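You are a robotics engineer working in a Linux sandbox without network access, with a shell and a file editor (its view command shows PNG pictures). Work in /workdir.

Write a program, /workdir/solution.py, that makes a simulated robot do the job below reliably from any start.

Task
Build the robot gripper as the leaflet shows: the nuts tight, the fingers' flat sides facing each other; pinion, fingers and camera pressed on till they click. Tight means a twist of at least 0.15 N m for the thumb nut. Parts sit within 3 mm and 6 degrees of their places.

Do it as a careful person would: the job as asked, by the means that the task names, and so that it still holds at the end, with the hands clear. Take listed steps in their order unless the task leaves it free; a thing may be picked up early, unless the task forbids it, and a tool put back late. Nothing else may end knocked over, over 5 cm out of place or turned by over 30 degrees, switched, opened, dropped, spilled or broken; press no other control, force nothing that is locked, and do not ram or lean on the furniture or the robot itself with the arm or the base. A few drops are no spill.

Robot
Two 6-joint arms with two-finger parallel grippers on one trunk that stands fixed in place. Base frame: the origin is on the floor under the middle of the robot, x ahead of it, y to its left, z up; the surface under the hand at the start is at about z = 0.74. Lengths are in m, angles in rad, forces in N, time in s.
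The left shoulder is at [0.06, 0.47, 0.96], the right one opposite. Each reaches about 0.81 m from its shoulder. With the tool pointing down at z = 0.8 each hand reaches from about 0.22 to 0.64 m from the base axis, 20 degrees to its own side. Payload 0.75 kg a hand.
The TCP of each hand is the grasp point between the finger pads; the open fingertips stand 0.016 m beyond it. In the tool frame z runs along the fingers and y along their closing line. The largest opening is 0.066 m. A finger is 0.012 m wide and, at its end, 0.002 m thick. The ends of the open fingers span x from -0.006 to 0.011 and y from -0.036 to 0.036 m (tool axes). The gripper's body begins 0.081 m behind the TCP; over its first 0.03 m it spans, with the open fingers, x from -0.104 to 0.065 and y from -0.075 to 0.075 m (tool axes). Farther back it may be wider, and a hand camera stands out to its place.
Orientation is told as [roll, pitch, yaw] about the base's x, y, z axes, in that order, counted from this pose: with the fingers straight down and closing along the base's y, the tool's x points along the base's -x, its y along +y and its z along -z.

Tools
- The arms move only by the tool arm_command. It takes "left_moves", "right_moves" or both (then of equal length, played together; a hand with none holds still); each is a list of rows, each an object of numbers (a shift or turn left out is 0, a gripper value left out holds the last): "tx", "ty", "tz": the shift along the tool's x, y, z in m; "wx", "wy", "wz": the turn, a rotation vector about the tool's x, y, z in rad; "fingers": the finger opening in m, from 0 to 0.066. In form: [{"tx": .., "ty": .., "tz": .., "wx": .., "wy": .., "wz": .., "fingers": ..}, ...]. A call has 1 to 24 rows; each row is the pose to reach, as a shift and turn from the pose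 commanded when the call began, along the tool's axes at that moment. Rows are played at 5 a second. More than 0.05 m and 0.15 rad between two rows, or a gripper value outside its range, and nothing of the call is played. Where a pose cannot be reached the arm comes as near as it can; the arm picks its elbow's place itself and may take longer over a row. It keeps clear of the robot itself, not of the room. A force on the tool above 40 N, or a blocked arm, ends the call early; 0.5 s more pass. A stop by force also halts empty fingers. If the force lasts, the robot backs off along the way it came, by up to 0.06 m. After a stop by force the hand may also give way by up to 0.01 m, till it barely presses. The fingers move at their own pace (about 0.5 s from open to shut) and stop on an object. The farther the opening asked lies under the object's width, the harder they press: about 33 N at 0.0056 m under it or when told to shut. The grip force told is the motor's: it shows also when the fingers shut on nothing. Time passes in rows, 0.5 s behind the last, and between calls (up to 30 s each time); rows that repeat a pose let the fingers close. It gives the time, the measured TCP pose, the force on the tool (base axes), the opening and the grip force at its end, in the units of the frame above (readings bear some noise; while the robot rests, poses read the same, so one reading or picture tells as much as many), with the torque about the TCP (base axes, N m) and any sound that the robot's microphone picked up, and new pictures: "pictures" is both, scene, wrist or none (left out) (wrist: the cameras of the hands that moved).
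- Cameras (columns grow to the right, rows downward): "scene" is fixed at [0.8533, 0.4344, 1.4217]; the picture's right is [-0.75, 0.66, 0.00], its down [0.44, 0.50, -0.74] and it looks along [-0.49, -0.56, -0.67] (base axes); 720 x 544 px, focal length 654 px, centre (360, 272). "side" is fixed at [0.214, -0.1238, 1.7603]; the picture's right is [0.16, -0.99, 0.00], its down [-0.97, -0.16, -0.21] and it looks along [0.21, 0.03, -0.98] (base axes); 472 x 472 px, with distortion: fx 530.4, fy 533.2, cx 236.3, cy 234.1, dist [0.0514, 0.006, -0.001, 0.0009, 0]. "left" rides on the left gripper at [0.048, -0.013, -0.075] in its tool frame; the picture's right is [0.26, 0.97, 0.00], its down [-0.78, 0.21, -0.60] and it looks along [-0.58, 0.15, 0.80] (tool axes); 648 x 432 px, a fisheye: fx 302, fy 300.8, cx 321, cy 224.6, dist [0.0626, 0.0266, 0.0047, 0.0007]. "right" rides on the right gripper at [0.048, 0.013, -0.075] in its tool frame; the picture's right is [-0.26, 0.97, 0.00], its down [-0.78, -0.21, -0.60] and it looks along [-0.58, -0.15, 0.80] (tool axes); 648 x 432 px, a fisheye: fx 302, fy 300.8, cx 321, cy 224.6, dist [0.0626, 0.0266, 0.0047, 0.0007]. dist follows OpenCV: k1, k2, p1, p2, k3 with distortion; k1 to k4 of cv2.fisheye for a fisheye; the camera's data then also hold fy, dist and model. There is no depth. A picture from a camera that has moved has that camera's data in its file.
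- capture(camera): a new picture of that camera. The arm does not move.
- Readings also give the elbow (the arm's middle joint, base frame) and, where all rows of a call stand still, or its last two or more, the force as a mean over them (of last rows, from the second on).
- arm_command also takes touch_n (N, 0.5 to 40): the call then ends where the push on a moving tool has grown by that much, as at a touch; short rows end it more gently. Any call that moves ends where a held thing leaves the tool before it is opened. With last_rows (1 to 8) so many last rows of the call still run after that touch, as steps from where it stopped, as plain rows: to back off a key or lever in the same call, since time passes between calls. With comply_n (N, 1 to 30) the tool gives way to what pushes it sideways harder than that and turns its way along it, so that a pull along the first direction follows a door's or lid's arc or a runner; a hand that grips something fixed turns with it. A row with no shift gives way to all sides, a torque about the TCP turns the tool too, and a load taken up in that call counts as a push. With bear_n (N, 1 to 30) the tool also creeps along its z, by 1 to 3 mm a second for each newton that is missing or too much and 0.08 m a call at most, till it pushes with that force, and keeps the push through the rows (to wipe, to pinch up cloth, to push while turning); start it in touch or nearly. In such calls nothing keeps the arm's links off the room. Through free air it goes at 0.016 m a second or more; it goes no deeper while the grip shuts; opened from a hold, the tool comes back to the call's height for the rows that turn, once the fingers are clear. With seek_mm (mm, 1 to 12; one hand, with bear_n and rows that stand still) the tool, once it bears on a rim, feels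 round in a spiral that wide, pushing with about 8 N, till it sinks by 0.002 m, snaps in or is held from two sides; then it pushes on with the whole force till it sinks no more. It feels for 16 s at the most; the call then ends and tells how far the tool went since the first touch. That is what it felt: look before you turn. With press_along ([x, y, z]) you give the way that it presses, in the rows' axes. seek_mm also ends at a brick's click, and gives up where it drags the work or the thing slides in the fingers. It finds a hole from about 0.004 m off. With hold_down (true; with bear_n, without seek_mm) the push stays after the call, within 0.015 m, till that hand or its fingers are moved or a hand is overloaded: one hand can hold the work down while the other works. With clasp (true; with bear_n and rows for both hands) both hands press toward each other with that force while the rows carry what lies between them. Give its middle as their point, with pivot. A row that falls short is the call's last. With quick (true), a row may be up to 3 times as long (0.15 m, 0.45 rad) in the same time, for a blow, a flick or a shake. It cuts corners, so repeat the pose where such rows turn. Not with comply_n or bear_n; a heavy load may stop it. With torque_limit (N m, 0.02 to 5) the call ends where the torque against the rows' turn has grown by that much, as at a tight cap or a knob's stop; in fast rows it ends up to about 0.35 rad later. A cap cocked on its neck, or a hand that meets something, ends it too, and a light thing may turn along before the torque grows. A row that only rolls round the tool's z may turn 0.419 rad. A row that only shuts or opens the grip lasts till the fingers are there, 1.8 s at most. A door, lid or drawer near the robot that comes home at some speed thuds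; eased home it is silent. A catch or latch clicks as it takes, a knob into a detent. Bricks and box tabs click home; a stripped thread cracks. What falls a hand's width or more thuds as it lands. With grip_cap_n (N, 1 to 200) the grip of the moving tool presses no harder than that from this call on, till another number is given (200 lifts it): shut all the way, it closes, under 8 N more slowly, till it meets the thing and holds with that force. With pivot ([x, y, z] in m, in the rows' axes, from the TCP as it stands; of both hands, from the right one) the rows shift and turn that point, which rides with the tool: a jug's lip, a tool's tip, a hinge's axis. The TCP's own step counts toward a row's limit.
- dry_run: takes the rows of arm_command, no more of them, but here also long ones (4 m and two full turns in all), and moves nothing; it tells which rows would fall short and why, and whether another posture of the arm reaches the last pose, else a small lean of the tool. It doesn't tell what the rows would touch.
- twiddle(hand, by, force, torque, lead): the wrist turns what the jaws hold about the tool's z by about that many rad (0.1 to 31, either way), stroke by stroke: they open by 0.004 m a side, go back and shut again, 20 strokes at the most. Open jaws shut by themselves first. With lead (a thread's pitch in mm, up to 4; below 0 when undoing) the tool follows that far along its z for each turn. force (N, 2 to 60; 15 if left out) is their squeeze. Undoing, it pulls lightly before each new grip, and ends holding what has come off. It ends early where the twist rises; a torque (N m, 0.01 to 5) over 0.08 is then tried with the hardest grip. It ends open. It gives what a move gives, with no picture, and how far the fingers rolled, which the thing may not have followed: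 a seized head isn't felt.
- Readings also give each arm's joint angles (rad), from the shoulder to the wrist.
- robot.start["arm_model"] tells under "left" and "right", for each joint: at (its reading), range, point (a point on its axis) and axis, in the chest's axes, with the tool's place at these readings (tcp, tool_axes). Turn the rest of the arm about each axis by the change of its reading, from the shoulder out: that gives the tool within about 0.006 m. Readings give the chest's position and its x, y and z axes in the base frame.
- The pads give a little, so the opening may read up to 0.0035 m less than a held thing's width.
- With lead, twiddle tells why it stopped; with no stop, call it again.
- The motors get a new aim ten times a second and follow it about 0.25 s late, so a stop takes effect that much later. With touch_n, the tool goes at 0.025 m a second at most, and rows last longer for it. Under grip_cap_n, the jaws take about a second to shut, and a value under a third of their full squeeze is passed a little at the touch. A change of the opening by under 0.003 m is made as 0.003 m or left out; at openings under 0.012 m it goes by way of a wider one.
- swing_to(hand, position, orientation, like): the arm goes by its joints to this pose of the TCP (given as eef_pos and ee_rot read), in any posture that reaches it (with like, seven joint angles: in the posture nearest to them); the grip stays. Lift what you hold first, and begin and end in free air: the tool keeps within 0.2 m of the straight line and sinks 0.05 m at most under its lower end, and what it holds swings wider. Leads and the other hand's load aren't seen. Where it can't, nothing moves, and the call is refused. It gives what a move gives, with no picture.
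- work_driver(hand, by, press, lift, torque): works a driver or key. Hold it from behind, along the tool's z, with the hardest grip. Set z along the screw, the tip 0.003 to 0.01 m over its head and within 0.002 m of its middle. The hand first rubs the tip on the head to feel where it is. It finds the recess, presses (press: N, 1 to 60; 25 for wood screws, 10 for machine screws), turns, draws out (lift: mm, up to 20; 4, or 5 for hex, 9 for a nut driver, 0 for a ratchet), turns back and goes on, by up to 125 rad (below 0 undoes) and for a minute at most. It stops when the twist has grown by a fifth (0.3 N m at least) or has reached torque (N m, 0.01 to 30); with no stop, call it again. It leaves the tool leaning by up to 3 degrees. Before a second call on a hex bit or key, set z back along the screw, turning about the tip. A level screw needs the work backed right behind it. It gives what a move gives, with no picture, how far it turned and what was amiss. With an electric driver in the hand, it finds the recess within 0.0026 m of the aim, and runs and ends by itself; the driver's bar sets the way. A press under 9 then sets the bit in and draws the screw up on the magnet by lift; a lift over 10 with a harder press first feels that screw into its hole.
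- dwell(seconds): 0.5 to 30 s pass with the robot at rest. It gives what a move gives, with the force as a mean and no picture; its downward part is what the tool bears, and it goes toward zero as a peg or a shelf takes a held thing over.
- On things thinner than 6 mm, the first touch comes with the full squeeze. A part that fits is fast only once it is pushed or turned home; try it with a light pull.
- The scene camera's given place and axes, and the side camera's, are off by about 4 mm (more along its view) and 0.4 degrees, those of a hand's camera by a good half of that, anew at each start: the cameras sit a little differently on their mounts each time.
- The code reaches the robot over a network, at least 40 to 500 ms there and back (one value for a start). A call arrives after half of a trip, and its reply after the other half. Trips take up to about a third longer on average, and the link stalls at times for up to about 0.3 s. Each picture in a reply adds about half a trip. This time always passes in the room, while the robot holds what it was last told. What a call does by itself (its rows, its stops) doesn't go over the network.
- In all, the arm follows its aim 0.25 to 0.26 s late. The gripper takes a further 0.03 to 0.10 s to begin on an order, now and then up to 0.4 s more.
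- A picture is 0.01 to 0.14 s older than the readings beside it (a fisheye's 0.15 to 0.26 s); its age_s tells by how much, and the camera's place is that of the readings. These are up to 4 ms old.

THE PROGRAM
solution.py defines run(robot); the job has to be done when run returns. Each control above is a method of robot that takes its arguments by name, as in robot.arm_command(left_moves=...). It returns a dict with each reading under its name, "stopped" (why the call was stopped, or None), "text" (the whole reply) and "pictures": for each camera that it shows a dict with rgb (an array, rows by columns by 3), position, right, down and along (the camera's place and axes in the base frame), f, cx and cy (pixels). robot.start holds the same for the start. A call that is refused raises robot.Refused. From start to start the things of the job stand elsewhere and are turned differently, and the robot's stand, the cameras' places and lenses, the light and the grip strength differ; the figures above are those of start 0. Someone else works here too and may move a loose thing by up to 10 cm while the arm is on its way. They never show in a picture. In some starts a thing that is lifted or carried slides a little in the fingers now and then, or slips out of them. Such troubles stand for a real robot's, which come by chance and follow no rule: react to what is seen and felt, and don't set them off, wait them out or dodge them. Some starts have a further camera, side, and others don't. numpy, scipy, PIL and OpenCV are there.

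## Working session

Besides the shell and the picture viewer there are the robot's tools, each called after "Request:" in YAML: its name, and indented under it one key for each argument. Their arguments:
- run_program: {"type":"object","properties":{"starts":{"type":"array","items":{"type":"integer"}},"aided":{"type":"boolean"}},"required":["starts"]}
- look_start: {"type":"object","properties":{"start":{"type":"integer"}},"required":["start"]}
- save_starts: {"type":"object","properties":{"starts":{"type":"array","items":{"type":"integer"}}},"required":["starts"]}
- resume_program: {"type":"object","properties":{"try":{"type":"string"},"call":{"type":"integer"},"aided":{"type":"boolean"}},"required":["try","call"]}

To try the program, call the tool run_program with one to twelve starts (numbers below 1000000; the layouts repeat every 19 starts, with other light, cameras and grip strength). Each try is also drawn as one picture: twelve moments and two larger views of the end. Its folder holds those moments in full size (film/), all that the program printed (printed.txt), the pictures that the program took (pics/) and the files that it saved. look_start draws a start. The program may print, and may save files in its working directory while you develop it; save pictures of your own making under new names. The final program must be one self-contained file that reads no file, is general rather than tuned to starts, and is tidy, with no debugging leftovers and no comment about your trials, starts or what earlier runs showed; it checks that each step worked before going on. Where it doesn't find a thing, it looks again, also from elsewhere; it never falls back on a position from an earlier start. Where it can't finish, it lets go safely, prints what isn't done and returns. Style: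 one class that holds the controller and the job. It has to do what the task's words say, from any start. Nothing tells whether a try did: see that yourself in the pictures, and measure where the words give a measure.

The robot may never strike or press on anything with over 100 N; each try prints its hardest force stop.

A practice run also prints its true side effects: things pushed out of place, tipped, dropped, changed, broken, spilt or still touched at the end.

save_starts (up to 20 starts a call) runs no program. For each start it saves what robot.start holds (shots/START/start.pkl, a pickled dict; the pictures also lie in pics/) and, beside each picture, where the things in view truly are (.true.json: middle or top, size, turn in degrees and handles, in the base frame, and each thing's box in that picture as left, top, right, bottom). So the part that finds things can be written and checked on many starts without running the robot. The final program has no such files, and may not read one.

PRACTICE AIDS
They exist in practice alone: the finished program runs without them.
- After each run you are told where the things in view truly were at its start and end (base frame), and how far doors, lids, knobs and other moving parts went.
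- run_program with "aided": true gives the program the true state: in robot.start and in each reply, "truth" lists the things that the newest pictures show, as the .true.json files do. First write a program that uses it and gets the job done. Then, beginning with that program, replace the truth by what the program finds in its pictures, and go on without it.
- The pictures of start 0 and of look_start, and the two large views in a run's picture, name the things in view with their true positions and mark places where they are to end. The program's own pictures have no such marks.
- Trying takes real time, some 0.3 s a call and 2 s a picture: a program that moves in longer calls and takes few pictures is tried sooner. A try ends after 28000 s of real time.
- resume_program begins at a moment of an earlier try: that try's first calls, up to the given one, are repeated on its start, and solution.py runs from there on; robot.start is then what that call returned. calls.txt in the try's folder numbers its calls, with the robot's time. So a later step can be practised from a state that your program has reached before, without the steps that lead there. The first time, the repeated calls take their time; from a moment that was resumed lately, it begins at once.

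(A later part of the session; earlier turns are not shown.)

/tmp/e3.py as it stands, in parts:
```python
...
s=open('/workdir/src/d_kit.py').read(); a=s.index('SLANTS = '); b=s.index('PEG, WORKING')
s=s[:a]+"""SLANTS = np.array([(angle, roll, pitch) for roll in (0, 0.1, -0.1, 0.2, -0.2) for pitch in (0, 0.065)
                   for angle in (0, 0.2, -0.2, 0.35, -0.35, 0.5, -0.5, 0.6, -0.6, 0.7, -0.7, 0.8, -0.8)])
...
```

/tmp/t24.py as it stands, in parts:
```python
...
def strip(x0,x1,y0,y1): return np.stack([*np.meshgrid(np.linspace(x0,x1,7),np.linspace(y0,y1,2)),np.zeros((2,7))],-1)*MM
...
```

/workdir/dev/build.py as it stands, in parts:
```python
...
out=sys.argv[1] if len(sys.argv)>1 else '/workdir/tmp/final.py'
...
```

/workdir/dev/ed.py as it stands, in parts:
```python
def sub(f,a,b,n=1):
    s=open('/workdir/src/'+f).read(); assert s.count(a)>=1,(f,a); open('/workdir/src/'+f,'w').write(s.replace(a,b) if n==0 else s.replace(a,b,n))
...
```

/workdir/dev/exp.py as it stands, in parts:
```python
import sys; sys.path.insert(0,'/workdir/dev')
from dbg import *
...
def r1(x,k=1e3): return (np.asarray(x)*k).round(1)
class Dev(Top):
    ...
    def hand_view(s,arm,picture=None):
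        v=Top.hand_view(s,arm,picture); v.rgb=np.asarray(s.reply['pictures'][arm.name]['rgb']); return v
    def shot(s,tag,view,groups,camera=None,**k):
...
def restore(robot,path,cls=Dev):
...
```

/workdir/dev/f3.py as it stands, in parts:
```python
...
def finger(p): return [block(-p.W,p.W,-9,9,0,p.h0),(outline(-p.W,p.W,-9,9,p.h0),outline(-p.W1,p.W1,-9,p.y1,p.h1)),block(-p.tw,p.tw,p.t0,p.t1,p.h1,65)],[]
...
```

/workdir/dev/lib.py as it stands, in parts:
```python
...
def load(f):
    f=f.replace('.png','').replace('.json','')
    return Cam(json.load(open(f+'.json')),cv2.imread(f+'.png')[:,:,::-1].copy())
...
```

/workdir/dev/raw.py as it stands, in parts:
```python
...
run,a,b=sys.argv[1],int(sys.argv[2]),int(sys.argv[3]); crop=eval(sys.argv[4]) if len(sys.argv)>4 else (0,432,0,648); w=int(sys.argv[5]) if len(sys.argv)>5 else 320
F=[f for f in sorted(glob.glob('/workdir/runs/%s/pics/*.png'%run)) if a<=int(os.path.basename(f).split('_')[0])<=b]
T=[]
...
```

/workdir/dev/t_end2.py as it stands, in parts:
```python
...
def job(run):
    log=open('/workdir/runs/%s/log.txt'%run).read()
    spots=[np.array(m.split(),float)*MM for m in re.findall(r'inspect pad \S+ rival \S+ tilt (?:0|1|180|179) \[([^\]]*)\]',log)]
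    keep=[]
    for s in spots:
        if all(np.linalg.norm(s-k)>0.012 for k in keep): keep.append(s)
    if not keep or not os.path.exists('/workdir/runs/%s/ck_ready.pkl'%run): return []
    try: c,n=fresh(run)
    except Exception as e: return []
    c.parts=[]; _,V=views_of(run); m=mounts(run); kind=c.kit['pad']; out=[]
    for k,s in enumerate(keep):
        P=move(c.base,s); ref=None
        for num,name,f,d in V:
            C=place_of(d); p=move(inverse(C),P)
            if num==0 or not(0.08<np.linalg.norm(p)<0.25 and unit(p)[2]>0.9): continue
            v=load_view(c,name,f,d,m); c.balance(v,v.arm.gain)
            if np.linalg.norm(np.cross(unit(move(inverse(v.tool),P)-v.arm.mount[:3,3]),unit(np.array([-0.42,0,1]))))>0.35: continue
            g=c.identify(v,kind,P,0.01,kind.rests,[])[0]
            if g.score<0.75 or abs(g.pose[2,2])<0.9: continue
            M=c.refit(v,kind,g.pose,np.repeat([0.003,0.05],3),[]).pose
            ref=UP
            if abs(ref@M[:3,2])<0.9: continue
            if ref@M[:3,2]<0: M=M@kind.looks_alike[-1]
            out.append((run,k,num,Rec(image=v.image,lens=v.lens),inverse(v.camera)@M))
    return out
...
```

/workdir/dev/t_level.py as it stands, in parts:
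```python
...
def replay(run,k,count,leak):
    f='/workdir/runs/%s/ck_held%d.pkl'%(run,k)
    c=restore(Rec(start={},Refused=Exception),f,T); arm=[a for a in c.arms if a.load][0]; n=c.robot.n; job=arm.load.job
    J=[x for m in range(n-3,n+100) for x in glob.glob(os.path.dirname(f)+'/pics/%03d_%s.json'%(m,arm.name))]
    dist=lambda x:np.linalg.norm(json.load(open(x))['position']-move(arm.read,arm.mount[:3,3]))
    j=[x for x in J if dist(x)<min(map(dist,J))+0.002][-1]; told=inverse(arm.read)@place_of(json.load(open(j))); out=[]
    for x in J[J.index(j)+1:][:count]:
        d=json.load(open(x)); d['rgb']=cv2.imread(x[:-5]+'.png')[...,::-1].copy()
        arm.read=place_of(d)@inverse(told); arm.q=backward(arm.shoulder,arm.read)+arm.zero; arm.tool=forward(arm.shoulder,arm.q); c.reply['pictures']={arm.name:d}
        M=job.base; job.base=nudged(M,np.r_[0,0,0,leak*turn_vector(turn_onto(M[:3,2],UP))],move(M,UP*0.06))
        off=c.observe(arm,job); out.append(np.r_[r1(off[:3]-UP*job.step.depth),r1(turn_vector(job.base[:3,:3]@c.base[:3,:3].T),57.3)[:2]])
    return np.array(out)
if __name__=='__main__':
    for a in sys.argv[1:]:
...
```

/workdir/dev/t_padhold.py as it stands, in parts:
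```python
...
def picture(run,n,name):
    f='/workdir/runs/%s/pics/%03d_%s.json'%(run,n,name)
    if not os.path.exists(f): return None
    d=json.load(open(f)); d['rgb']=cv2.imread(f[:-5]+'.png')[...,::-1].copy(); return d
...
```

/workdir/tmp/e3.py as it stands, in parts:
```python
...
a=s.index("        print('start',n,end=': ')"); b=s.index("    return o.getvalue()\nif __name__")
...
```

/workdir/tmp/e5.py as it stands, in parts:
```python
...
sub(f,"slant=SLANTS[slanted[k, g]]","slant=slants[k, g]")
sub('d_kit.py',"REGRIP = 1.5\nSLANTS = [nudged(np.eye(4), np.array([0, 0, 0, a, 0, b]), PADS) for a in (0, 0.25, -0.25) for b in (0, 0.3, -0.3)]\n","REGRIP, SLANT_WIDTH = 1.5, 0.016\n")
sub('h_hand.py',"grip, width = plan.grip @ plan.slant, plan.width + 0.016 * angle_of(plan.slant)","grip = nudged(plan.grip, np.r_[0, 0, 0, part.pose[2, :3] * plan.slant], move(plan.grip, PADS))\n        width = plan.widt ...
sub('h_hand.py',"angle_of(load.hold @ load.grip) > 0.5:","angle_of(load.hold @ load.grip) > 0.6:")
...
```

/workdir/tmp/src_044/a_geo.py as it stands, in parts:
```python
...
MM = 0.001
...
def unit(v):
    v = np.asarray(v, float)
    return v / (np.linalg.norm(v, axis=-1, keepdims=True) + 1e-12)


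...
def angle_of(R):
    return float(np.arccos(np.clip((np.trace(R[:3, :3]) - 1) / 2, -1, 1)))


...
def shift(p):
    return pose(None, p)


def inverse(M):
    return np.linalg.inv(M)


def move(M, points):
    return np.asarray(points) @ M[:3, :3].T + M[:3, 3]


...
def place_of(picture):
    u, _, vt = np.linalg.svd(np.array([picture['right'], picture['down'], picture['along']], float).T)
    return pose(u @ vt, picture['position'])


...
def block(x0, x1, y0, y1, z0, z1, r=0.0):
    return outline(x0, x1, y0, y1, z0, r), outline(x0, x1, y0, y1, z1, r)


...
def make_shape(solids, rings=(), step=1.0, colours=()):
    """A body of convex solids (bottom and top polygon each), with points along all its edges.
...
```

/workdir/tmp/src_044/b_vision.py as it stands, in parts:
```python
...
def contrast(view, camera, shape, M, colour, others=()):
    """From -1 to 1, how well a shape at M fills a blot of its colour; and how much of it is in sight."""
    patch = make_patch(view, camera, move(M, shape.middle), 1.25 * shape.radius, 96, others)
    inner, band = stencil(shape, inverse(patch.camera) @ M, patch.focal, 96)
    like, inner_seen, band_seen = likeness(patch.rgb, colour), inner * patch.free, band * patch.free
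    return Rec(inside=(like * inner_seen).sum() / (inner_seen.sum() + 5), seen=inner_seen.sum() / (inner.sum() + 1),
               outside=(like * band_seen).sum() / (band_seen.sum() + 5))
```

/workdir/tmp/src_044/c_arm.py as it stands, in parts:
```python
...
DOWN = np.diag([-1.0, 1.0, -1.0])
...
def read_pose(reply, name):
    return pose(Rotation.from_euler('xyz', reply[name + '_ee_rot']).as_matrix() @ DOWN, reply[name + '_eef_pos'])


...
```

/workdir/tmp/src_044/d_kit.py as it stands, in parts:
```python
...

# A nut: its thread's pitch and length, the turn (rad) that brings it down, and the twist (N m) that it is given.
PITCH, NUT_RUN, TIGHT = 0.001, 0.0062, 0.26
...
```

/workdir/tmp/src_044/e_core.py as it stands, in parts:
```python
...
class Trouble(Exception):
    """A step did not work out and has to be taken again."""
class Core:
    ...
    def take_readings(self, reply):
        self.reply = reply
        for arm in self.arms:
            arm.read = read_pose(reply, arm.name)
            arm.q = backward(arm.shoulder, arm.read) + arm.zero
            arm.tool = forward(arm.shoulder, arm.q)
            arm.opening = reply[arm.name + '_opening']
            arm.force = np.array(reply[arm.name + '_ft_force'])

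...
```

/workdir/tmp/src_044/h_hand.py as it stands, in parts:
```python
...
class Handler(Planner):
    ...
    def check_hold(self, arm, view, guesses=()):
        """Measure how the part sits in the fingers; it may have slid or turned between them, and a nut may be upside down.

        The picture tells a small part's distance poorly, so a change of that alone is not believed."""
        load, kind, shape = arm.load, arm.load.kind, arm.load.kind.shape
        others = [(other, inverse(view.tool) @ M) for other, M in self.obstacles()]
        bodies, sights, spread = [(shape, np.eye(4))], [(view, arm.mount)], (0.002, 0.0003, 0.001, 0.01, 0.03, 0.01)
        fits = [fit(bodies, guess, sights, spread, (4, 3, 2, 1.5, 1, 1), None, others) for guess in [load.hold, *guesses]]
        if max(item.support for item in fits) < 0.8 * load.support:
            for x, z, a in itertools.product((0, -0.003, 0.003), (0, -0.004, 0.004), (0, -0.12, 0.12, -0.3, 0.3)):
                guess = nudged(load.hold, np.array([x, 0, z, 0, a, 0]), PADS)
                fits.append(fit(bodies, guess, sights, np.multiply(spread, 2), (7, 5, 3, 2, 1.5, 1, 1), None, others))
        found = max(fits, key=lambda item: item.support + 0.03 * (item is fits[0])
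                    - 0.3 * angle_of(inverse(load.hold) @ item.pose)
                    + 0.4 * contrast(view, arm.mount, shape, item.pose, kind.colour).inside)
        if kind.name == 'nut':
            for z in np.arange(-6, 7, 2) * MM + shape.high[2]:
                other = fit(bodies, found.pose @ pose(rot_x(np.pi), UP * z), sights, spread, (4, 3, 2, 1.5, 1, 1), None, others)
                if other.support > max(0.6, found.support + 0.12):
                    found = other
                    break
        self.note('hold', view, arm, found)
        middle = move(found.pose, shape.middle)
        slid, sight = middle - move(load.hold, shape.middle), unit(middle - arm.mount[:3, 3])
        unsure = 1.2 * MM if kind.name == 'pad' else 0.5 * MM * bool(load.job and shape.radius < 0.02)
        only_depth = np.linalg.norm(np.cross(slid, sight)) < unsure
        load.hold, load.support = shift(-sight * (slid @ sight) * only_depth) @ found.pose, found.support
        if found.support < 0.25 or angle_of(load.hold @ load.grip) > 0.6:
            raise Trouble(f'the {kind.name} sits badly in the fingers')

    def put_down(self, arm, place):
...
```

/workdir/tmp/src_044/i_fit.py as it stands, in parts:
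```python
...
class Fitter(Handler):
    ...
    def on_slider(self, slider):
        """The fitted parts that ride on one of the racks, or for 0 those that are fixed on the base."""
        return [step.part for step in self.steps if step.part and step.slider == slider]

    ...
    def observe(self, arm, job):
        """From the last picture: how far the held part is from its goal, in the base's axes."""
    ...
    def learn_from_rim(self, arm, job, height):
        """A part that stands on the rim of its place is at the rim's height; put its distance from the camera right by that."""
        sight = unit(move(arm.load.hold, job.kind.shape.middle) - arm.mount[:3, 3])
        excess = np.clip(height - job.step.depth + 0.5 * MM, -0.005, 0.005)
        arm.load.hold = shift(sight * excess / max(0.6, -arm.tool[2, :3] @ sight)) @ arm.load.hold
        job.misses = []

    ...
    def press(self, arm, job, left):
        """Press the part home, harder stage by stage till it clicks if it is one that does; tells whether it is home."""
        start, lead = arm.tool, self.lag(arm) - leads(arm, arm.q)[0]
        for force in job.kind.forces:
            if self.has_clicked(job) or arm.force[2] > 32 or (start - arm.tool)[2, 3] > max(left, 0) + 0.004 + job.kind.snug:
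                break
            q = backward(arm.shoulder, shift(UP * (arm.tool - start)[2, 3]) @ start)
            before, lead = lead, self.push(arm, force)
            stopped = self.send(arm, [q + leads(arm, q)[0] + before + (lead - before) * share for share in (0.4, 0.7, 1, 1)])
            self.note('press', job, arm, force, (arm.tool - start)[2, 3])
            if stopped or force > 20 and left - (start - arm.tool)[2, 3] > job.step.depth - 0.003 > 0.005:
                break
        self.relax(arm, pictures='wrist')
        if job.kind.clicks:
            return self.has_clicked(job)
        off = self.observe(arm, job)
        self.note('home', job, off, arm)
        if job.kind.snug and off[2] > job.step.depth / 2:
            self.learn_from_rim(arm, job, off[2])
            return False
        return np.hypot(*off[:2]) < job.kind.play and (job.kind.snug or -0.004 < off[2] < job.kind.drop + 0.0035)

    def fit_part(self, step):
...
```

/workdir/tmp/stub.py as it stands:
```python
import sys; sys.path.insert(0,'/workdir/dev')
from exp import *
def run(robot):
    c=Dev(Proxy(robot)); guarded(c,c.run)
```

```bash
cd /workdir && cat > dev/t_pads.py <<'E'
"""offline replay of every recorded pad fitting"""
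import sys; sys.path.insert(0,'/workdir/dev')
from exp import *
import glob,json,os,re
TIP=make_shape([block(-5.45,5.45,-6.9,-2.1,54,64.8)])
class R(Dev):
    def note(s,*a): pass
    def feed(s,run,arm,n,opening):
        f='%s/pics/%03d_%s'%(run,n,arm.name); d=json.load(open(f+'.json')); d['rgb']=cv2.imread(f+'.png')[...,::-1].copy()
        if not hasattr(arm,'told'):
            f0='%s/pics/000_%s.json'%(run,arm.name); st=pickle.load(open('/workdir/shots/%s/start.pkl'%run.split('start')[-1],'rb')) if 0 else None
            arm.told=s.told_mount(run,arm)
        read=place_of(d)@inverse(arm.told); r=dict(s.reply)
        r[arm.name+'_eef_pos']=read[:3,3]; r[arm.name+'_ee_rot']=Rotation.from_matrix(read[:3,:3]@DOWN.T).as_euler('xyz'); r[arm.name+'_opening']=opening
        r['pictures']={arm.name:d}; s.take_readings(r); s.robot.n=n
    def told_mount(s,run,arm):
        d=json.load(open('%s/pics/%03d_%s.json'%(run,s.n0,arm.name))); return inverse(arm.read)@place_of(d)
def jobs(pat):
    for run in sorted(glob.glob('/workdir/runs/'+pat)):
        if not os.path.exists(run+'/log.txt'): continue
        L=open(run+'/log.txt').read().split('\n')
        for k in (13,14):
            i=[j for j,l in enumerate(L) if 'ck held%d '%k in l]
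            if not i or not os.path.exists(run+'/ck_held%d.pkl'%k): continue
            ev=[]
            for l in L[i[-1]+1:]:
                if 'PLACED' in l or 'TROUBLE' in l or not l: break
                n=int(l[1:].split()[0])
                if '  hold sup' in l: ev.append([n,'see',l])
                if 'TRY pad' in l: ev[-1][1:]='try',l
                if 'HOME' in l: ev[-1][1:]='home',l
            yield run,k,ev
def tip_red(c,arm,job):
    v=c.hand_view(arm); finger=c.on_slider(job.step.slider)[1]
    return contrast(v,inverse(job.base)@v.camera,TIP,finger.place,'red')
if __name__=='__main__':
    for run,k,ev in jobs(sys.argv[1]):
        c=restore(Rec(start={},Refused=Exception),run+'/ck_held%d.pkl'%k,R); c.n0=c.robot.n
        arm=[a for a in c.arms if a.load][0]; job=arm.load.job; op=arm.opening; out=[]
        for j,(n,what,l) in enumerate(ev):
            c.feed(run,arm,n,op); off=c.observe(arm,job); t=tip_red(c,arm,job)
            if what=='try' and j>=2 and off[2]>job.step.depth+0.002: c.learn_from_rim(arm,job,off[2])
            out.append('%s%.0f:%.1f'%(what[0],off[2]*1e3,t.inside))
            if what=='home':
                out.append('<%s %s seen %.1f | was %s>'%(r1(off[:3]),r1(off[3:5],57.3),t.seen,re.search(r'HOME (\[.*?\])',l).group(1)))
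                if off[2]>job.step.depth/2: c.learn_from_rim(arm,job,off[2])
        print(run[-12:].replace('_start',':').strip('/s'),k,re.sub(r' +',' ',' '.join(out[-9:])),flush=True)
E
(python dev/t_pads.py '04[02]_start*' > /tmp/p1.txt 2>&1 &) ; python dev/t_pads.py '043_start*' > /tmp/p2.txt 2>&1; sleep 60; cat /tmp/p1.txt /tmp/p2.txt | cut -c1-230
```

```text
Traceback (most recent call last):
  File "/workdir/dev/t_pads.py", line 41, in <module>
    c.feed(run,arm,n,op); off=c.observe(arm,job); t=tip_red(c,arm,job)
    ~~~~~~^^^^^^^^^^^^^^
  File "/workdir/dev/t_pads.py", line 9, in feed
    f='%s/pics/%03d_%s'%(run,n,arm.name); d=json.load(open(f+'.json')); d['rgb']=cv2.imread(f+'.png')[...,::-1].copy()
                                                      ~~~~^^^^^^^^^^^
FileNotFoundError: [Errno 2] No such file or directory: '/workdir/runs/040_start50/pics/592_right.json'
Traceback (most recent call last):
  File "/workdir/dev/t_pads.py", line 41, in <module>
    c.feed(run,arm,n,op); off=c.observe(arm,job); t=tip_red(c,arm,job)
    ~~~~~~^^^^^^^^^^^^^^
  File "/workdir/dev/t_pads.py", line 9, in feed
    f='%s/pics/%03d_%s'%(run,n,arm.name); d=json.load(open(f+'.json')); d['rgb']=cv2.imread(f+'.png')[...,::-1].copy()
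                                                      ~~~~^^^^^^^^^^^
FileNotFoundError: [Errno 2] No such file or directory: '/workdir/runs/043_start110/pics/569_right.json'
```

```bash
cd /workdir && ls runs/043_start110/pics | head -8; ls runs/043_start110/pics | wc -l; ls runs/043_start110/pics | awk -F_ '$1>=555 && $1<=585' | grep png | tr '\n' ' '; awk '/ck held13/,/DONE 13/' runs/043_start110/log.txt | cut -c1-60 | grep hold; for d in runs/04*; do echo -n "$(basename $d):$(ls $d/pics 2>/dev/null | wc -l) "; done; df -h /workdir | tail -1
```

```text
000_left.json
000_left.png
000_right.json
000_right.png
000_scene.json
000_scene.png
000_side.json
000_side.png
404
[569 1516]   hold sup 0.60 n 83 in 0.86 [ 0.1 -0.2 -0.1 -0.8
[570 1519]   hold sup 0.68 n 81 in 0.87 [ 0.2  0.   0.3 -0.4
[571 1522]   hold sup 0.66 n 79 in 0.86 [ 0.1  0.1  0.5 -0.1
[578 1532]   hold sup 0.67 n 99 in 0.88 [-0.   0.1  0.8 -0.1
040_start50:434 040_start51:466 040_start58:488 040_start59:426 040_start60:482 040_start62:448 040_start64:396 040_start65:390 040_start67:422 040_start68:424 040_start74:676 040_start93:486 041_start65:20 042_start103:442 042_start112:428 042_start69:420 042_start76:448 042_start78:462 042_start79:416 042_start82:482 042_start83:388 042_start84:458 042_start86:440 042_start89:472 042_start91:616 043_start110:404 043_start122:472 043_start77:456 043_start80:490 043_start81:444 043_start85:396 043_start87:432 043_start88:432 043_start90:454 043_start92:404 043_start94:384 043_start97:420 044_start100:546 044_start101:402 044_start102:404 044_start104:442 044_start105:434 044_start106:406 044_start107:480 044_start129:384 044_start95:428 044_start96:438 044_start98:404 044_start99:396 /dev/vda        252G   18G   64G  22% /
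```

```bash
cd /workdir && ls runs/043_start110/pics | grep png | sort -n | tail -60 | tr '\n' ' '; echo; grep -c . runs/043_start110/calls.txt; tail -3 runs/043_start110/calls.log; grep "hold sup" runs/043_start110/log.txt | tail -16 | cut -c1-12 | tr '\n' ' '; grep -c REFUSED runs/043_start110/calls.log; grep -c "capture" runs/043_start110/calls.log
```

```text
515_right.png 518_right.png 519_right.png 520_right.png 521_right.png 522_right.png 527_right.png 586_right.png 587_right.png 588_right.png 592_right.png 594_right.png 595_right.png 596_right.png 597_right.png 602_right.png 605_right.png 606_right.png 607_right.png 610_right.png 611_right.png 612_right.png 613_right.png 614_right.png 615_right.png 620_right.png 623_right.png 624_right.png 626_right.png 629_right.png 630_right.png 631_right.png 632_right.png 639_right.png 642_right.png 643_right.png 644_right.png 647_right.png 648_right.png 649_right.png 650_right.png 651_right.png 652_right.png 659_right.png 662_right.png 663_right.png 667_left.png 670_left.png 671_left.png 672_left.png 673_left.png 678_left.png 681_left.png 684_right.png 686_right.png 688_right.png 691_right.png 695_left.png 696_left.png 697_left.png 
636
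634 1655.3 arm_command 
635 1658.1 arm_command 
636 1662.0 arm_command 
[568 1511]   [569 1516]   [570 1519]   [571 1522]   [578 1532]   [586 1549]   [587 1553]   [588 1556]   [589 1559]   [590 1562]   [591 1565]   [598 1575]   [608 1597]   [609 1600]   [610 1603]   [611 1606]   0
1
```

```bash
cd /workdir && python - <<'E'
s=open('dev/t_pads.py').read()
a=s.index("        if not hasattr(arm,'told')"); b=s.index("        read=place_of(d)")
s=s[:a]+s[b:]
a=s.index("    def told_mount"); b=s.index("def jobs")
s=s[:a]+'''    def numbers(s,run,arm):
        F=sorted(glob.glob('%s/pics/*_%s.json'%(run,arm.name)),key=lambda f:int(os.path.basename(f).split('_')[0]))
        T=[inverse(arm.read)@place_of(json.load(open(f))) for f in F]
        i=int(np.argmin([np.linalg.norm(t[:3,3]-(0.048,-0.013*arm.side,-0.075))+0.1*angle_of(inverse(t)@arm.mount) for t in T]))
        arm.told=T[i]; return [int(os.path.basename(f).split('_')[0]) for f in F[i+1:]]
'''+s[b:]
s=s.replace("op=arm.opening; out=[]","op=arm.opening; out=[]; N=c.numbers(run,arm)").replace("c.feed(run,arm,n,op)","c.feed(run,arm,N[j],op)")
open('dev/t_pads.py','w').write(s)
E
(python dev/t_pads.py '04[02]_start*' > /tmp/p1.txt 2>&1 &) ; python dev/t_pads.py '043_start*' > /tmp/p2.txt 2>&1; sleep 90; cat /tmp/p1.txt /tmp/p2.txt | cut -c1-230
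```

```text
040:50 13 s35:0.2 t26:-0.8 t9:-1.0 h2:-1.0 <[-0.1 0. 1.6] [0.5 0.3] seen 1.0 | was [-0.1 0. 1.5]>
040:50 14 s33:-1.0 t24:-1.0 t16:-1.0 t16:-1.0 t15:-1.0 h0:-1.0 <[-0.8 0. 0.4] [-0.5 0.6] seen 1.0 | was [-0.5 -1.6 0.5]>
040:51 13 s34:0.8 t25:0.1 t11:-1.0 h1:-1.0 <[-0.1 0.9 0.6] [-0. 0.2] seen 1.0 | was [-0.1 0.8 0.5]>
040:51 14 s35:0.2 t26:-0.1 t12:-1.0 h0:-1.0 <[0.7 0.3 0.1] [ 0.5 -0.4] seen 1.0 | was [0.5 0.2 0.1]>
040:58 13 s34:-0.2 t24:-1.0 t14:-1.0 h-1:-1.0 <[-1.2 -0.6 -1.3] [0.8 0.4] seen 1.0 | was [-1.4 -0.9 -1.2]>
040:58 14 s35:-1.0 t24:-1.0 t12:-1.0 h1:-1.0 <[ 0.8 -0.5 0.7] [1.4 0.5] seen 1.0 | was [ 0.9 -0.5 0.7]>
040:59 13 s37:0.9 t27:0.3 t10:-1.0 h2:-1.0 <[-0.2 0.6 2.2] [-0.6 -0.3] seen 1.0 | was [-0.2 0.6 2.2]>
040:59 14 s35:0.8 t22:-0.5 t14:-1.0 h3:-1.0 <[0.1 0.7 2.6] [-0.4 0.3] seen 1.0 | was [0.2 0.7 2.6]>
040:60 13 s37:-0.6 t23:-0.7 t14:-1.0 h3:-1.0 <[-0.6 0.2 3.3] [ 0.1 -0.7] seen 1.0 | was [-0.6 0.2 3.3]>
040:60 14 s34:1.0 t25:-1.0 t17:-1.0 t10:-1.0 h2:-1.0 <[-0.1 -0.1 1.5] [0.1 0.2] seen 1.0 | was [-0.2 -0.1 1.6]>
040:62 13 s37:0.9 t27:0.4 t11:-1.0 h3:-1.0 <[0. 1.4 2.8] [ 0.1 -0.5] seen 1.0 | was [0. 1.4 2.8]>
040:62 14 s35:0.9 t25:0.4 t9:-1.0 h1:-1.0 <[0. 0.6 1.4] [-0.4 -0.1] seen 1.0 | was [0.1 0.6 1.4]>
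040:64 13 s34:0.9 t25:0.4 t11:-0.9 h-0:-1.0 <[ 0. -0.8 -0.2] [ 0.1 -0.4] seen 1.0 | was [-0. -0.9 -0.3]>
040:64 14 s33:-1.0 t24:-1.0 t15:-1.0 h-1:-1.0 <[ 0.7 -0.6 -0.5] [0.6 0.4] seen 1.0 | was [ 0.6 -0.6 -0.5]>
040:65 13 s35:0.9 t26:0.4 t16:-0.9 t11:-1.0 h2:-1.0 <[-0.3 0.8 2.2] [-0. 0.1] seen 1.0 | was [-0.2 0.7 2.2]>
040:67 13 s36:0.8 t22:0.8 t18:0.6 t14:-0.4 h2:-1.0 <[0. 1.2 1.5] [ 0.9 -0.1] seen 1.0 | was [0. 1.2 1.5]>
040:67 14 s33:-0.4 t24:-1.0 t13:-1.0 h-1:-1.0 <[ 1.7 0.2 -0.5] [-0.1 0.4] seen 0.9 | was [ 1.7 0.2 -0.6]>
040:68 13 s33:0.4 t25:-0.7 t13:-1.0 h1:-1.0 <[-0.1 -0.5 0.5] [0.3 0.2] seen 1.0 | was [-0.1 -0.5 0.5]>
040:68 14 s34:-1.0 t25:-1.0 t18:-1.0 t11:-1.0 h1:-1.0 <[0.1 0.5 0.8] [0.5 0.7] seen 1.0 | was [0. 0.5 0.9]>
040:74 13 s31:1.0 t24:-1.0 t11:-1.0 h0:-1.0 <[-0.6 0.3 0.1] [0.5 0.7] seen 1.0 | was [-0.6 0.3 0.1]>
040:74 14 s33:-1.0 t20:-1.0 t17:-1.0 t16:-1.0 t17:-1.0 t13:-1.0 h3:-1.0 <[ 0.3 -0.3 2.9] [-0. 0.3] seen 1.0 | was [ 0.3 -0.3 2.9]>
040:93 13 s33:-1.0 t25:-0.6 t13:-1.0 h2:-1.0 <[ 0. -0.9 1.8] [0.6 0.5] seen 1.0 | was [ 0.1 -0.9 1.8]>
040:93 14 t16:-1.0 t17:-1.0 t17:-1.0 t17:-1.0 t17:-1.0 t16:-1.0 t9:-1.0 h-2:-1.0 <[-0.2 0.4 -1.8] [ 0.2 -0. ] seen 1.0 | was [ 0.8 -0.2 -1.7]>
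042:103 13 s34:0.9 t23:0.1 t18:-0.7 t16:-0.9 t19:-0.3 t14:-0.9 h-1:-1.0 <[-0.2 0.1 -1.2] [1.5 0.4] seen 1.0 | was [-0.2 0.1 -1.2]>
042:103 14 s34:0.9 t24:0.2 t19:-0.3 t16:-1.0 t14:-0.9 h-1:-1.0 <[-0.6 -0.8 -0.8] [-3. 0.5] seen 1.0 | was [-0.4 -0.3 -0.8]>
042:112 13 s34:-0.7 t25:-0.9 t14:-1.0 h2:-1.0 <[ 0.1 -0.8 1.9] [0.9 0.3] seen 1.0 | was [ 0.1 -0.7 1.9]>
042:112 14 s34:-1.0 t23:-1.0 t12:-1.0 h-7:-1.0 <[-1.1 -1.3 -7. ] [-0.1 1. ] seen 1.0 | was [-1. -1.3 -7. ]>
042:69 13 s33:0.2 t24:-1.0 t12:-1.0 h1:-1.0 <[-0.7 -0.2 1.4] [0. 0.4] seen 1.0 | was [-0.7 -0.2 1.5]>
042:69 14 s33:-0.9 t23:-1.0 t14:-1.0 h0:-1.0 <[0.3 0.1 0.3] [0.8 0.7] seen 1.0 | was [0.3 0.1 0.3]>
042:76 13 s35:0.8 t24:0.2 t14:-1.0 h-3:-1.0 <[-0.2 -0.9 -2.7] [-1. 0.8] seen 1.0 | was [-0.3 -0.9 -2.7]>
042:76 14 s34:1.0 t24:-0.0 t16:-1.0 t9:-1.0 h1:-1.0 <[0. 0.4 0.8] [-0.6 -0.2] seen 1.0 | was [0. 0.4 0.8]>
042:78 13 s35:0.9 t26:0.3 t10:-1.0 h0:-1.0 <[-0.3 -0. 0.1] [-0.6 -0.3] seen 1.0 | was [-0.3 0. 0.1]>
042:78 14 s36:0.8 t26:-0.0 t10:-1.0 h1:-1.0 <[0.3 0.4 1.1] [ 0.3 -0.6] seen 1.0 | was [0.2 0.4 1.1]>
042:79 13 s33:-0.2 t25:-0.7 t12:-1.0 h1:-1.0 <[-0.2 0.6 0.8] [-0.6 0.3] seen 1.0 | was [-0.2 0.7 0.8]>
042:79 14 s32:-1.0 t16:-1.0 t23:-1.0 t10:-1.0 t10:-1.0 h-10:-1.0 <[ -1.6 -10.4 -9.9] [-12.9 -0.2] seen 1.0 | was [-0.8 -0.1 -0.6]>
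042:82 13 s35:0.9 t25:0.2 t16:-0.5 t10:-1.0 h0:-1.0 <[-0. -1.1 0.4] [-0.2 0.4] seen 1.0 | was [-0. -1.1 0.4]>
042:82 14 s31:-0.8 t23:-0.3 t13:-1.0 h-0:-1.0 <[ 0.2 0.4 -0.2] [ 0.3 -0. ] seen 1.0 | was [ 0.2 0.4 -0.1]>
042:83 13 t24:0.1 t16:-0.5 t15:-0.6 t17:0.0 t15:-0.6 t17:-0.2 t13:-0.8 h0:-1.0 <[ 0. -0.8 0.4] [0. 0.4] seen 1.0 | was [ 0. -0.9 0.4]>
042:83 14 s34:-0.6 t26:-0.5 t11:-1.0 h0:-1.0 <[0.4 0.6 0.3] [0.7 0.6] seen 1.0 | was [0.3 0.5 0.3]>
042:84 13 s35:0.9 t27:0.1 t16:-0.8 t11:-1.0 h1:-1.0 <[-0. 0.8 1.1] [-1.4 0.2] seen 1.0 | was [-0. 0.8 1.2]>
042:84 14 s35:0.8 t26:0.2 t10:-1.0 h2:-1.0 <[0.6 1.1 1.9] [-0.5 -0.4] seen 1.0 | was [0.6 1.1 1.9]>
042:86 13 s37:0.7 t22:0.6 t16:-0.0 t15:-0.3 h-0:-1.0 <[-0.7 3.2 -0.1] [0.2 0.4] seen 1.0 | was [-0.6 2.7 -0.2]>
042:86 14 s35:-0.9 t26:-1.0 t16:-1.0 t9:-1.0 h-1:-1.0 <[-0.1 0.3 -0.9] [-0.9 0.3] seen 1.0 | was [-0.1 0.3 -0.9]>
042:89 13 s36:0.9 t25:0.3 t12:-1.0 h3:-1.0 <[-0.1 1. 3. ] [-0. -0.3] seen 1.0 | was [-0.1 1. 3. ]>
042:89 14 s35:0.5 t26:-0.1 t12:-1.0 h2:-1.0 <[-0.1 0.6 1.6] [-0.1 -0.2] seen 1.0 | was [-0.1 0.5 1.6]>
042:91 13 s35:-0.6 t23:-1.0 t16:-1.0 t11:-1.0 h1:-1.0 <[-1.1 -0.5 0.9] [0.1 0.2] seen 1.0 | was [-1.2 -0.5 1. ]>
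042:91 14 t16:0.0 t17:0.1 t16:0.1 t16:-0.0 t17:0.1 t17:0.4 t12:-0.6 h0:-1.0 <[ 0.1 -1.3 0.1] [-0.1 0.6] seen 1.0 | was [ 0.2 -1.4 0. ]>
043:110 13 s35:-1.0 t23:-1.0 t12:-1.0 h5:-1.0 <[0.7 0.9 4.5] [ 0.3 -0.1] seen 1.0 | was [0.7 0.9 4.5]>
043:110 14 s34:-1.0 t21:-1.0 t16:-1.0 t16:-1.0 t14:-1.0 h0:-1.0 <[-2.1 0.5 0.4] [0.8 0.5] seen 1.0 | was [-1.9 0.6 0.4]>
043:122 13 s36:0.9 t25:0.4 t21:-0.1 t14:-0.9 h-1:-1.0 <[-0.5 -1.2 -1.1] [-0.4 0.6] seen 1.0 | was [-0.5 -0.9 -1.1]>
043:122 14 s35:0.6 t26:-0.4 t18:-0.4 t12:-1.0 h2:-1.0 <[0.5 0.4 1.7] [0.3 0.2] seen 1.0 | was [0.5 0.4 1.7]>
043:77 13 s35:-0.7 t23:-1.0 t17:-1.0 t14:-1.0 h1:-1.0 <[-0.4 0.4 1.5] [-0. -0.3] seen 1.0 | was [-0.4 0.4 1.4]>
043:77 14 s29:-1.0 t25:-1.0 t10:-1.0 h2:-1.0 <[ 1. -2. 1.9] [0.3 1.1] seen 1.0 | was [ 1. -1.9 1.8]>
043:80 13 s35:0.1 t25:-0.7 t15:-1.0 h1:-1.0 <[-0.4 0.1 0.8] [2. 0.1] seen 1.0 | was [-0.3 0.1 0.8]>
043:80 14 s34:0.8 t25:-0.1 t13:-0.9 h1:-1.0 <[0.5 0.3 1.5] [-0.2 -0.4] seen 1.0 | was [0.5 0.3 1.5]>
043:81 13 s36:0.8 t26:0.2 t11:-1.0 h3:-1.0 <[-0.1 1.1 3.3] [-0.6 -0.4] seen 1.0 | was [-0.1 1.1 3.3]>
043:81 14 s35:0.7 t21:-0.3 t17:-0.9 t18:-0.7 t14:-1.0 h-1:-1.0 <[-0.5 -0.9 -1.1] [-1.7 0.8] seen 1.0 | was [-0.3 -0.2 -1.1]>
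043:85 13 s35:0.9 t26:0.2 t11:-1.0 h1:-1.0 <[-0. 0.5 1.3] [-0.1 -0.3] seen 1.0 | was [-0. 0.5 1.3]>
043:85 14 s33:0.3 t26:-0.5 t10:-1.0 h2:-1.0 <[0.3 0.3 1.5] [1.5 0.1] seen 0.9 | was [0.2 0.3 1.5]>
043:87 13 s34:-0.1 t24:-0.3 t10:-1.0 h1:-1.0 <[-0.1 -0.6 0.9] [0.8 0.3] seen 1.0 | was [-0.1 -0.6 0.9]>
043:87 14 t25:-1.0 t18:-1.0 t18:-1.0 t18:-1.0 t19:-1.0 t15:-1.0 t14:-1.0 h-2:-1.0 <[-0.8 0.5 -1.6] [-0.1 1.3] seen 1.0 | was [-0.8 2.7 -1.2]>
043:88 13 s35:-0.4 t23:-1.0 t16:-1.0 t17:-0.5 t12:-1.0 h1:-1.0 <[-0.6 -0.2 0.7] [0.3 0.2] seen 1.0 | was [-0.4 -0.2 0.6]>
043:88 14 s35:-1.0 t22:-1.0 t15:-1.0 h-1:-1.0 <[-0.8 0.6 -0.7] [-0.5 1.2] seen 1.0 | was [-0.8 0.6 -0.6]>
043:90 13 s35:-0.7 t22:-1.0 t14:-1.0 h3:-1.0 <[-0.6 0.2 3.2] [0.1 0.9] seen 1.0 | was [-0.7 0.2 3.2]>
043:90 14 s34:-1.0 t23:-1.0 t18:-1.0 t14:-1.0 h1:-1.0 <[-2.6 -0.6 1.1] [-0.5 0.7] seen 1.0 | was [-2.5 -0.6 1.1]>
043:92 13 s36:0.8 t27:0.3 t11:-1.0 h1:-1.0 <[-0. 0.7 1.3] [-0.4 0. ] seen 1.0 | was [-0. 0.7 1.3]>
043:92 14 s34:0.8 t24:0.3 t13:-1.0 h1:-1.0 <[0.7 0.9 1. ] [ 0.4 -0.5] seen 1.0 | was [0.7 0.9 1. ]>
043:94 13 s35:-0.8 t24:-1.0 t16:-1.0 t11:-1.0 h1:-1.0 <[-0.8 -0.4 0.5] [0.3 0.2] seen 1.0 | was [-0.8 -0.4 0.5]>
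043:94 14 s33:-1.0 t23:-1.0 t17:-1.0 t12:-1.0 h1:-1.0 <[ 0. -0.1 1.3] [ 0.3 -0.1] seen 1.0 | was [ 0. -0.1 1.3]>
043:97 13 s35:0.8 t24:-0.5 t13:-1.0 h1:-1.0 <[-1.1 0.1 0.7] [-0.5 -0.5] seen 1.0 | was [-1.1 0.1 0.6]>
043:97 14 s33:-0.1 t22:-0.2 t15:-0.8 t12:-1.0 h-1:-1.0 <[-0.4 -0.6 -1.5] [0.1 0. ] seen 1.0 | was [-0.4 -0.6 -1.5]>
```

```bash
cd /workdir && cat > /tmp/e1.py <<'E'
import sys; sys.path.insert(0,'/workdir/dev')
from ed import *
sub('d_kit.py','''# A nut: its thread's pitch''','''# The upper end of a finger's tip, which a pad hides when it is on.
FINGER_TIP = make_shape([block(-5.45, 5.45, -6.9, -2.1, 54, 64.8)])

# A nut: its thread's pitch''')
sub('h_hand.py','''        """Measure how the part sits in the fingers; it may have slid or turned between them, and a nut may be upside down.

        The picture tells a small part's distance poorly, so a change of that alone is not believed."""
''','''        """Measure how the part sits in the fingers; it may have slid or turned between them, and a nut may be upside down."""
''')
sub('h_hand.py','''        middle = move(found.pose, shape.middle)
        slid, sight = middle - move(load.hold, shape.middle), unit(middle - arm.mount[:3, 3])
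        unsure = 1.2 * MM if kind.name == 'pad' else 0.5 * MM * bool(load.job and shape.radius < 0.02)
        only_depth = np.linalg.norm(np.cross(slid, sight)) < unsure
        load.hold, load.support = shift(-sight * (slid @ sight) * only_depth) @ found.pose, found.support
        if found.support < 0.25 or angle_of(load.hold @ load.grip) > 0.6:
            raise Trouble(f'the {kind.name} sits badly in the fingers')
''','''        load.hold, load.support = self.at_likely_distance(arm, found.pose), found.support
        if found.support < 0.25 or angle_of(load.hold @ load.grip) > 0.6:
            raise Trouble(f'the {kind.name} sits badly in the fingers')

    def at_likely_distance(self, arm, hold):
        """A hold as it is seen, moved along the line of sight, where the picture tells a small part's distance poorly.

        A change of that distance alone is not believed, and a pad that is being fitted slides only along its length."""
        load, shape, is_pad = arm.load, arm.load.kind.shape, arm.load.kind.name == 'pad'
        middle, length = move(hold, shape.middle), load.hold[:3, 2]
        slid, sight = middle - move(load.hold, shape.middle), unit(middle - arm.mount[:3, 3])
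        unsure = 1.2 * MM if is_pad else 0.5 * MM * bool(load.job and shape.radius < 0.02)
        if np.linalg.norm(np.cross(slid, sight)) < unsure:
            return shift(-sight * (slid @ sight)) @ hold
        if is_pad and load.job:
            across = length - sight * (length @ sight)
            along = np.clip(slid @ across / (across @ across + 0.05), -0.008, 0.008)
            return shift(sight * ((along * length - slid) @ sight)) @ hold
        return hold
''')
sub('i_fit.py','''        if job.kind.snug and off[2] > job.step.depth / 2:
            self.learn_from_rim(arm, job, off[2])
            return False
        return np.hypot(*off[:2]) < job.kind.play and (job.kind.snug or -0.004 < off[2] < job.kind.drop + 0.0035)
''','''        if job.step.name == 'pad':
            return self.covers_tip(arm, job, off)
        return np.hypot(*off[:2]) < job.kind.play and -0.004 < off[2] < job.kind.drop + 0.0035

    def covers_tip(self, arm, job, off):
        """Whether a pad that was pressed down is on the finger's tip, or still on its rim; beside it, it is taken back."""
        if off[2] > job.step.depth / 2:
            self.learn_from_rim(arm, job, off[2])
            return False
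        view, finger = self.hand_view(arm), self.on_slider(job.step.slider)[1]
        shows = contrast(view, inverse(job.base) @ view.camera, FINGER_TIP, finger.place, 'red').inside > -0.75
        if shows or np.hypot(*off[:2]) > job.kind.play or off[2] < -0.01:
            raise Trouble('the pad went down beside the finger')
        return True
''')
E
python /tmp/e1.py && python - <<'E'
s=open('/workdir/dev/t_100.py').read()
if 'FINGER_TIP' not in s:
    s=s.rstrip('\n')+"; v=c.hand_view(arm); print('TIP',contrast(v,inverse(job.base)@v.camera,FINGER_TIP,c.on_slider(-1)[1].place,'red').inside)\n"
    open('/workdir/dev/t_100.py','w').write(s)
E
python dev/t_100.py 2>&1 | grep -v "assembly\|slider" | cut -c1-200; grep -n "def hand_view" -A14 src/e_core.py
```

```text
hold [ 1.4 -0.1 -0.3 -0.4 -0.2  0. ]
  hold sup 0.68 n 71 in 0.89 [-0.  -4.  -2.3 -0.1  0.5  1.1] #4
--- 661
  hold sup 0.61 n 74 in 0.89 [ 0.  -0.   0.   0.2  0.1  0.1] #5
OFF [-0.9 -2.  33.9] [ 0.2 -0.1 -0. ] enc 922.8
TIP 0.8821182
--- 662
  hold sup 0.65 n 76 in 0.84 [-0.   0.2  0.1  0.3  0.1  0. ] #8
OFF [-1.  -0.9 23.1] [ 0.6  0.  -0.1] enc 911.8
TIP 0.114652924
--- 663
  hold sup 0.63 n 73 in 0.83 [-0.  -0.1 -0.1 -0.1  0.   0.1] #11
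OFF [-0.3 -0.3  9.8] [-0.   0.2 -0. ] enc 898.1
TIP -0.99791926
--- 669
  hold sup 0.62 n 87 in 0.84 [-0.1  0.7  3.4  0.7 -0.3 -0.6] #14
OFF [-0.4 -1.2 -3.2] [ 0.8 -0.  -0.1] enc 884.1
TIP -0.9980182
--- 670
  hold sup 0.52 n 86 in 0.86 [ 0.2  0.5  0.6  0.6  0.2 -0. ] #17
OFF [ 0.3  4.9 16. ] [ 2.3  0.5 -0.3] enc 903.1
TIP -0.9979322
--- 677
  hold sup 0.59 n 62 in 0.98 [-0.4  4.6 -2.8 12.6  0.2  0.5] #20
OFF [ -6.7  11.2 -21. ] [13.5  2.4  0. ] enc 871.9
TIP 0.5847455
--- 678
  hold sup 0.54 n 83 in 0.92 [ 0.3  0.7  0.2  1.6 -0.2 -0.1] #23
OFF [-1.1  0.1  8.3] [ 1.5 -0.2 -0.1] enc 899.6
TIP -0.9981785
--- 683
  hold sup 0.57 n 45 in 0.89 [ 1.   4.  -5.  16.8 -1.1 -0.4] #26
OFF [ -0.5   3.6 -26.4] [18.  -0.1 -0.6] enc 871.5
TIP 0.042415574
232:    def hand_view(self, arm, picture=None):
233-        """The hand camera's picture, with its true place, its colours balanced and the fingers masked."""
234-        view = make_view(picture or self.reply['pictures'][arm.name])
235-        view.arm, view.read, view.opening = arm, arm.read, arm.opening
236-        self.settle_view(view)
237-        self.balance(view, arm.gain)
238-        arm.gain = view.gain
239-        return view
240-
241-    def settle_view(self, view):
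242-        arm = view.arm
243-        view.tool = forward(arm.shoulder, backward(arm.shoulder, view.read) + arm.zero)
244-        view.camera = view.tool @ arm.mount
245-        view.covers = [(JAW, inverse(arm.mount) @ N, 0.7 * MM) for N in jaw_poses(view.opening)]
246-
```

```bash
cd /workdir && (python dev/t_pads.py '04[02]_start*' > /tmp/q1.txt 2>&1 &) ; python dev/t_pads.py '043_start*' > /tmp/q2.txt 2>&1; sleep 75; diff <(cat /tmp/p1.txt /tmp/p2.txt) <(cat /tmp/q1.txt /tmp/q2.txt) | cut -c1-200; wc -l /tmp/q?.txt
```

```text
23c23
< 040:93 14 t16:-1.0 t17:-1.0 t17:-1.0 t17:-1.0 t17:-1.0 t16:-1.0 t9:-1.0 h-2:-1.0 <[-0.2 0.4 -1.8] [ 0.2 -0. ] seen 1.0 | was [ 0.8 -0.2 -1.7]>
---
> 040:93 14 t17:-1.0 t17:-1.0 t17:-1.0 t17:-1.0 t17:-1.0 t17:-1.0 t10:-1.0 h-1:-1.0 <[ 0.4 -0.4 -1. ] [-1.9 0.5] seen 1.0 | was [ 0.8 -0.2 -1.7]>
35c35
< 042:79 14 s32:-1.0 t16:-1.0 t23:-1.0 t10:-1.0 t10:-1.0 h-10:-1.0 <[ -1.6 -10.4 -9.9] [-12.9 -0.2] seen 1.0 | was [-0.8 -0.1 -0.6]>
---
> 042:79 14 s32:-1.0 t16:-1.0 t23:-1.0 t10:-1.0 t10:-1.0 h1:-1.0 <[-0.5 -5.3 0.9] [-12.9 -0.1] seen 1.0 | was [-0.8 -0.1 -0.6]>
  47 /tmp/q1.txt
  24 /tmp/q2.txt
  71 total
```

```bash
cd /workdir && python dev/build.py /workdir/tmp/final_045.py && python /tmp/t10.py 2>&1 | tail -5 | cut -c1-200; rm -rf tmp/src_045; cp -r src tmp/src_045; cp tmp/stub.py solution.py
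```

```text
unused attr None
2377 lines; longest 130 over 130: []
ok 7
trouble Trouble('the hand met something beside the nut') 9
[-1.1  0.3 -4.5]
log [4. 0. 0.]
trouble Trouble('the pad cannot reach its place as it is held') 1
```

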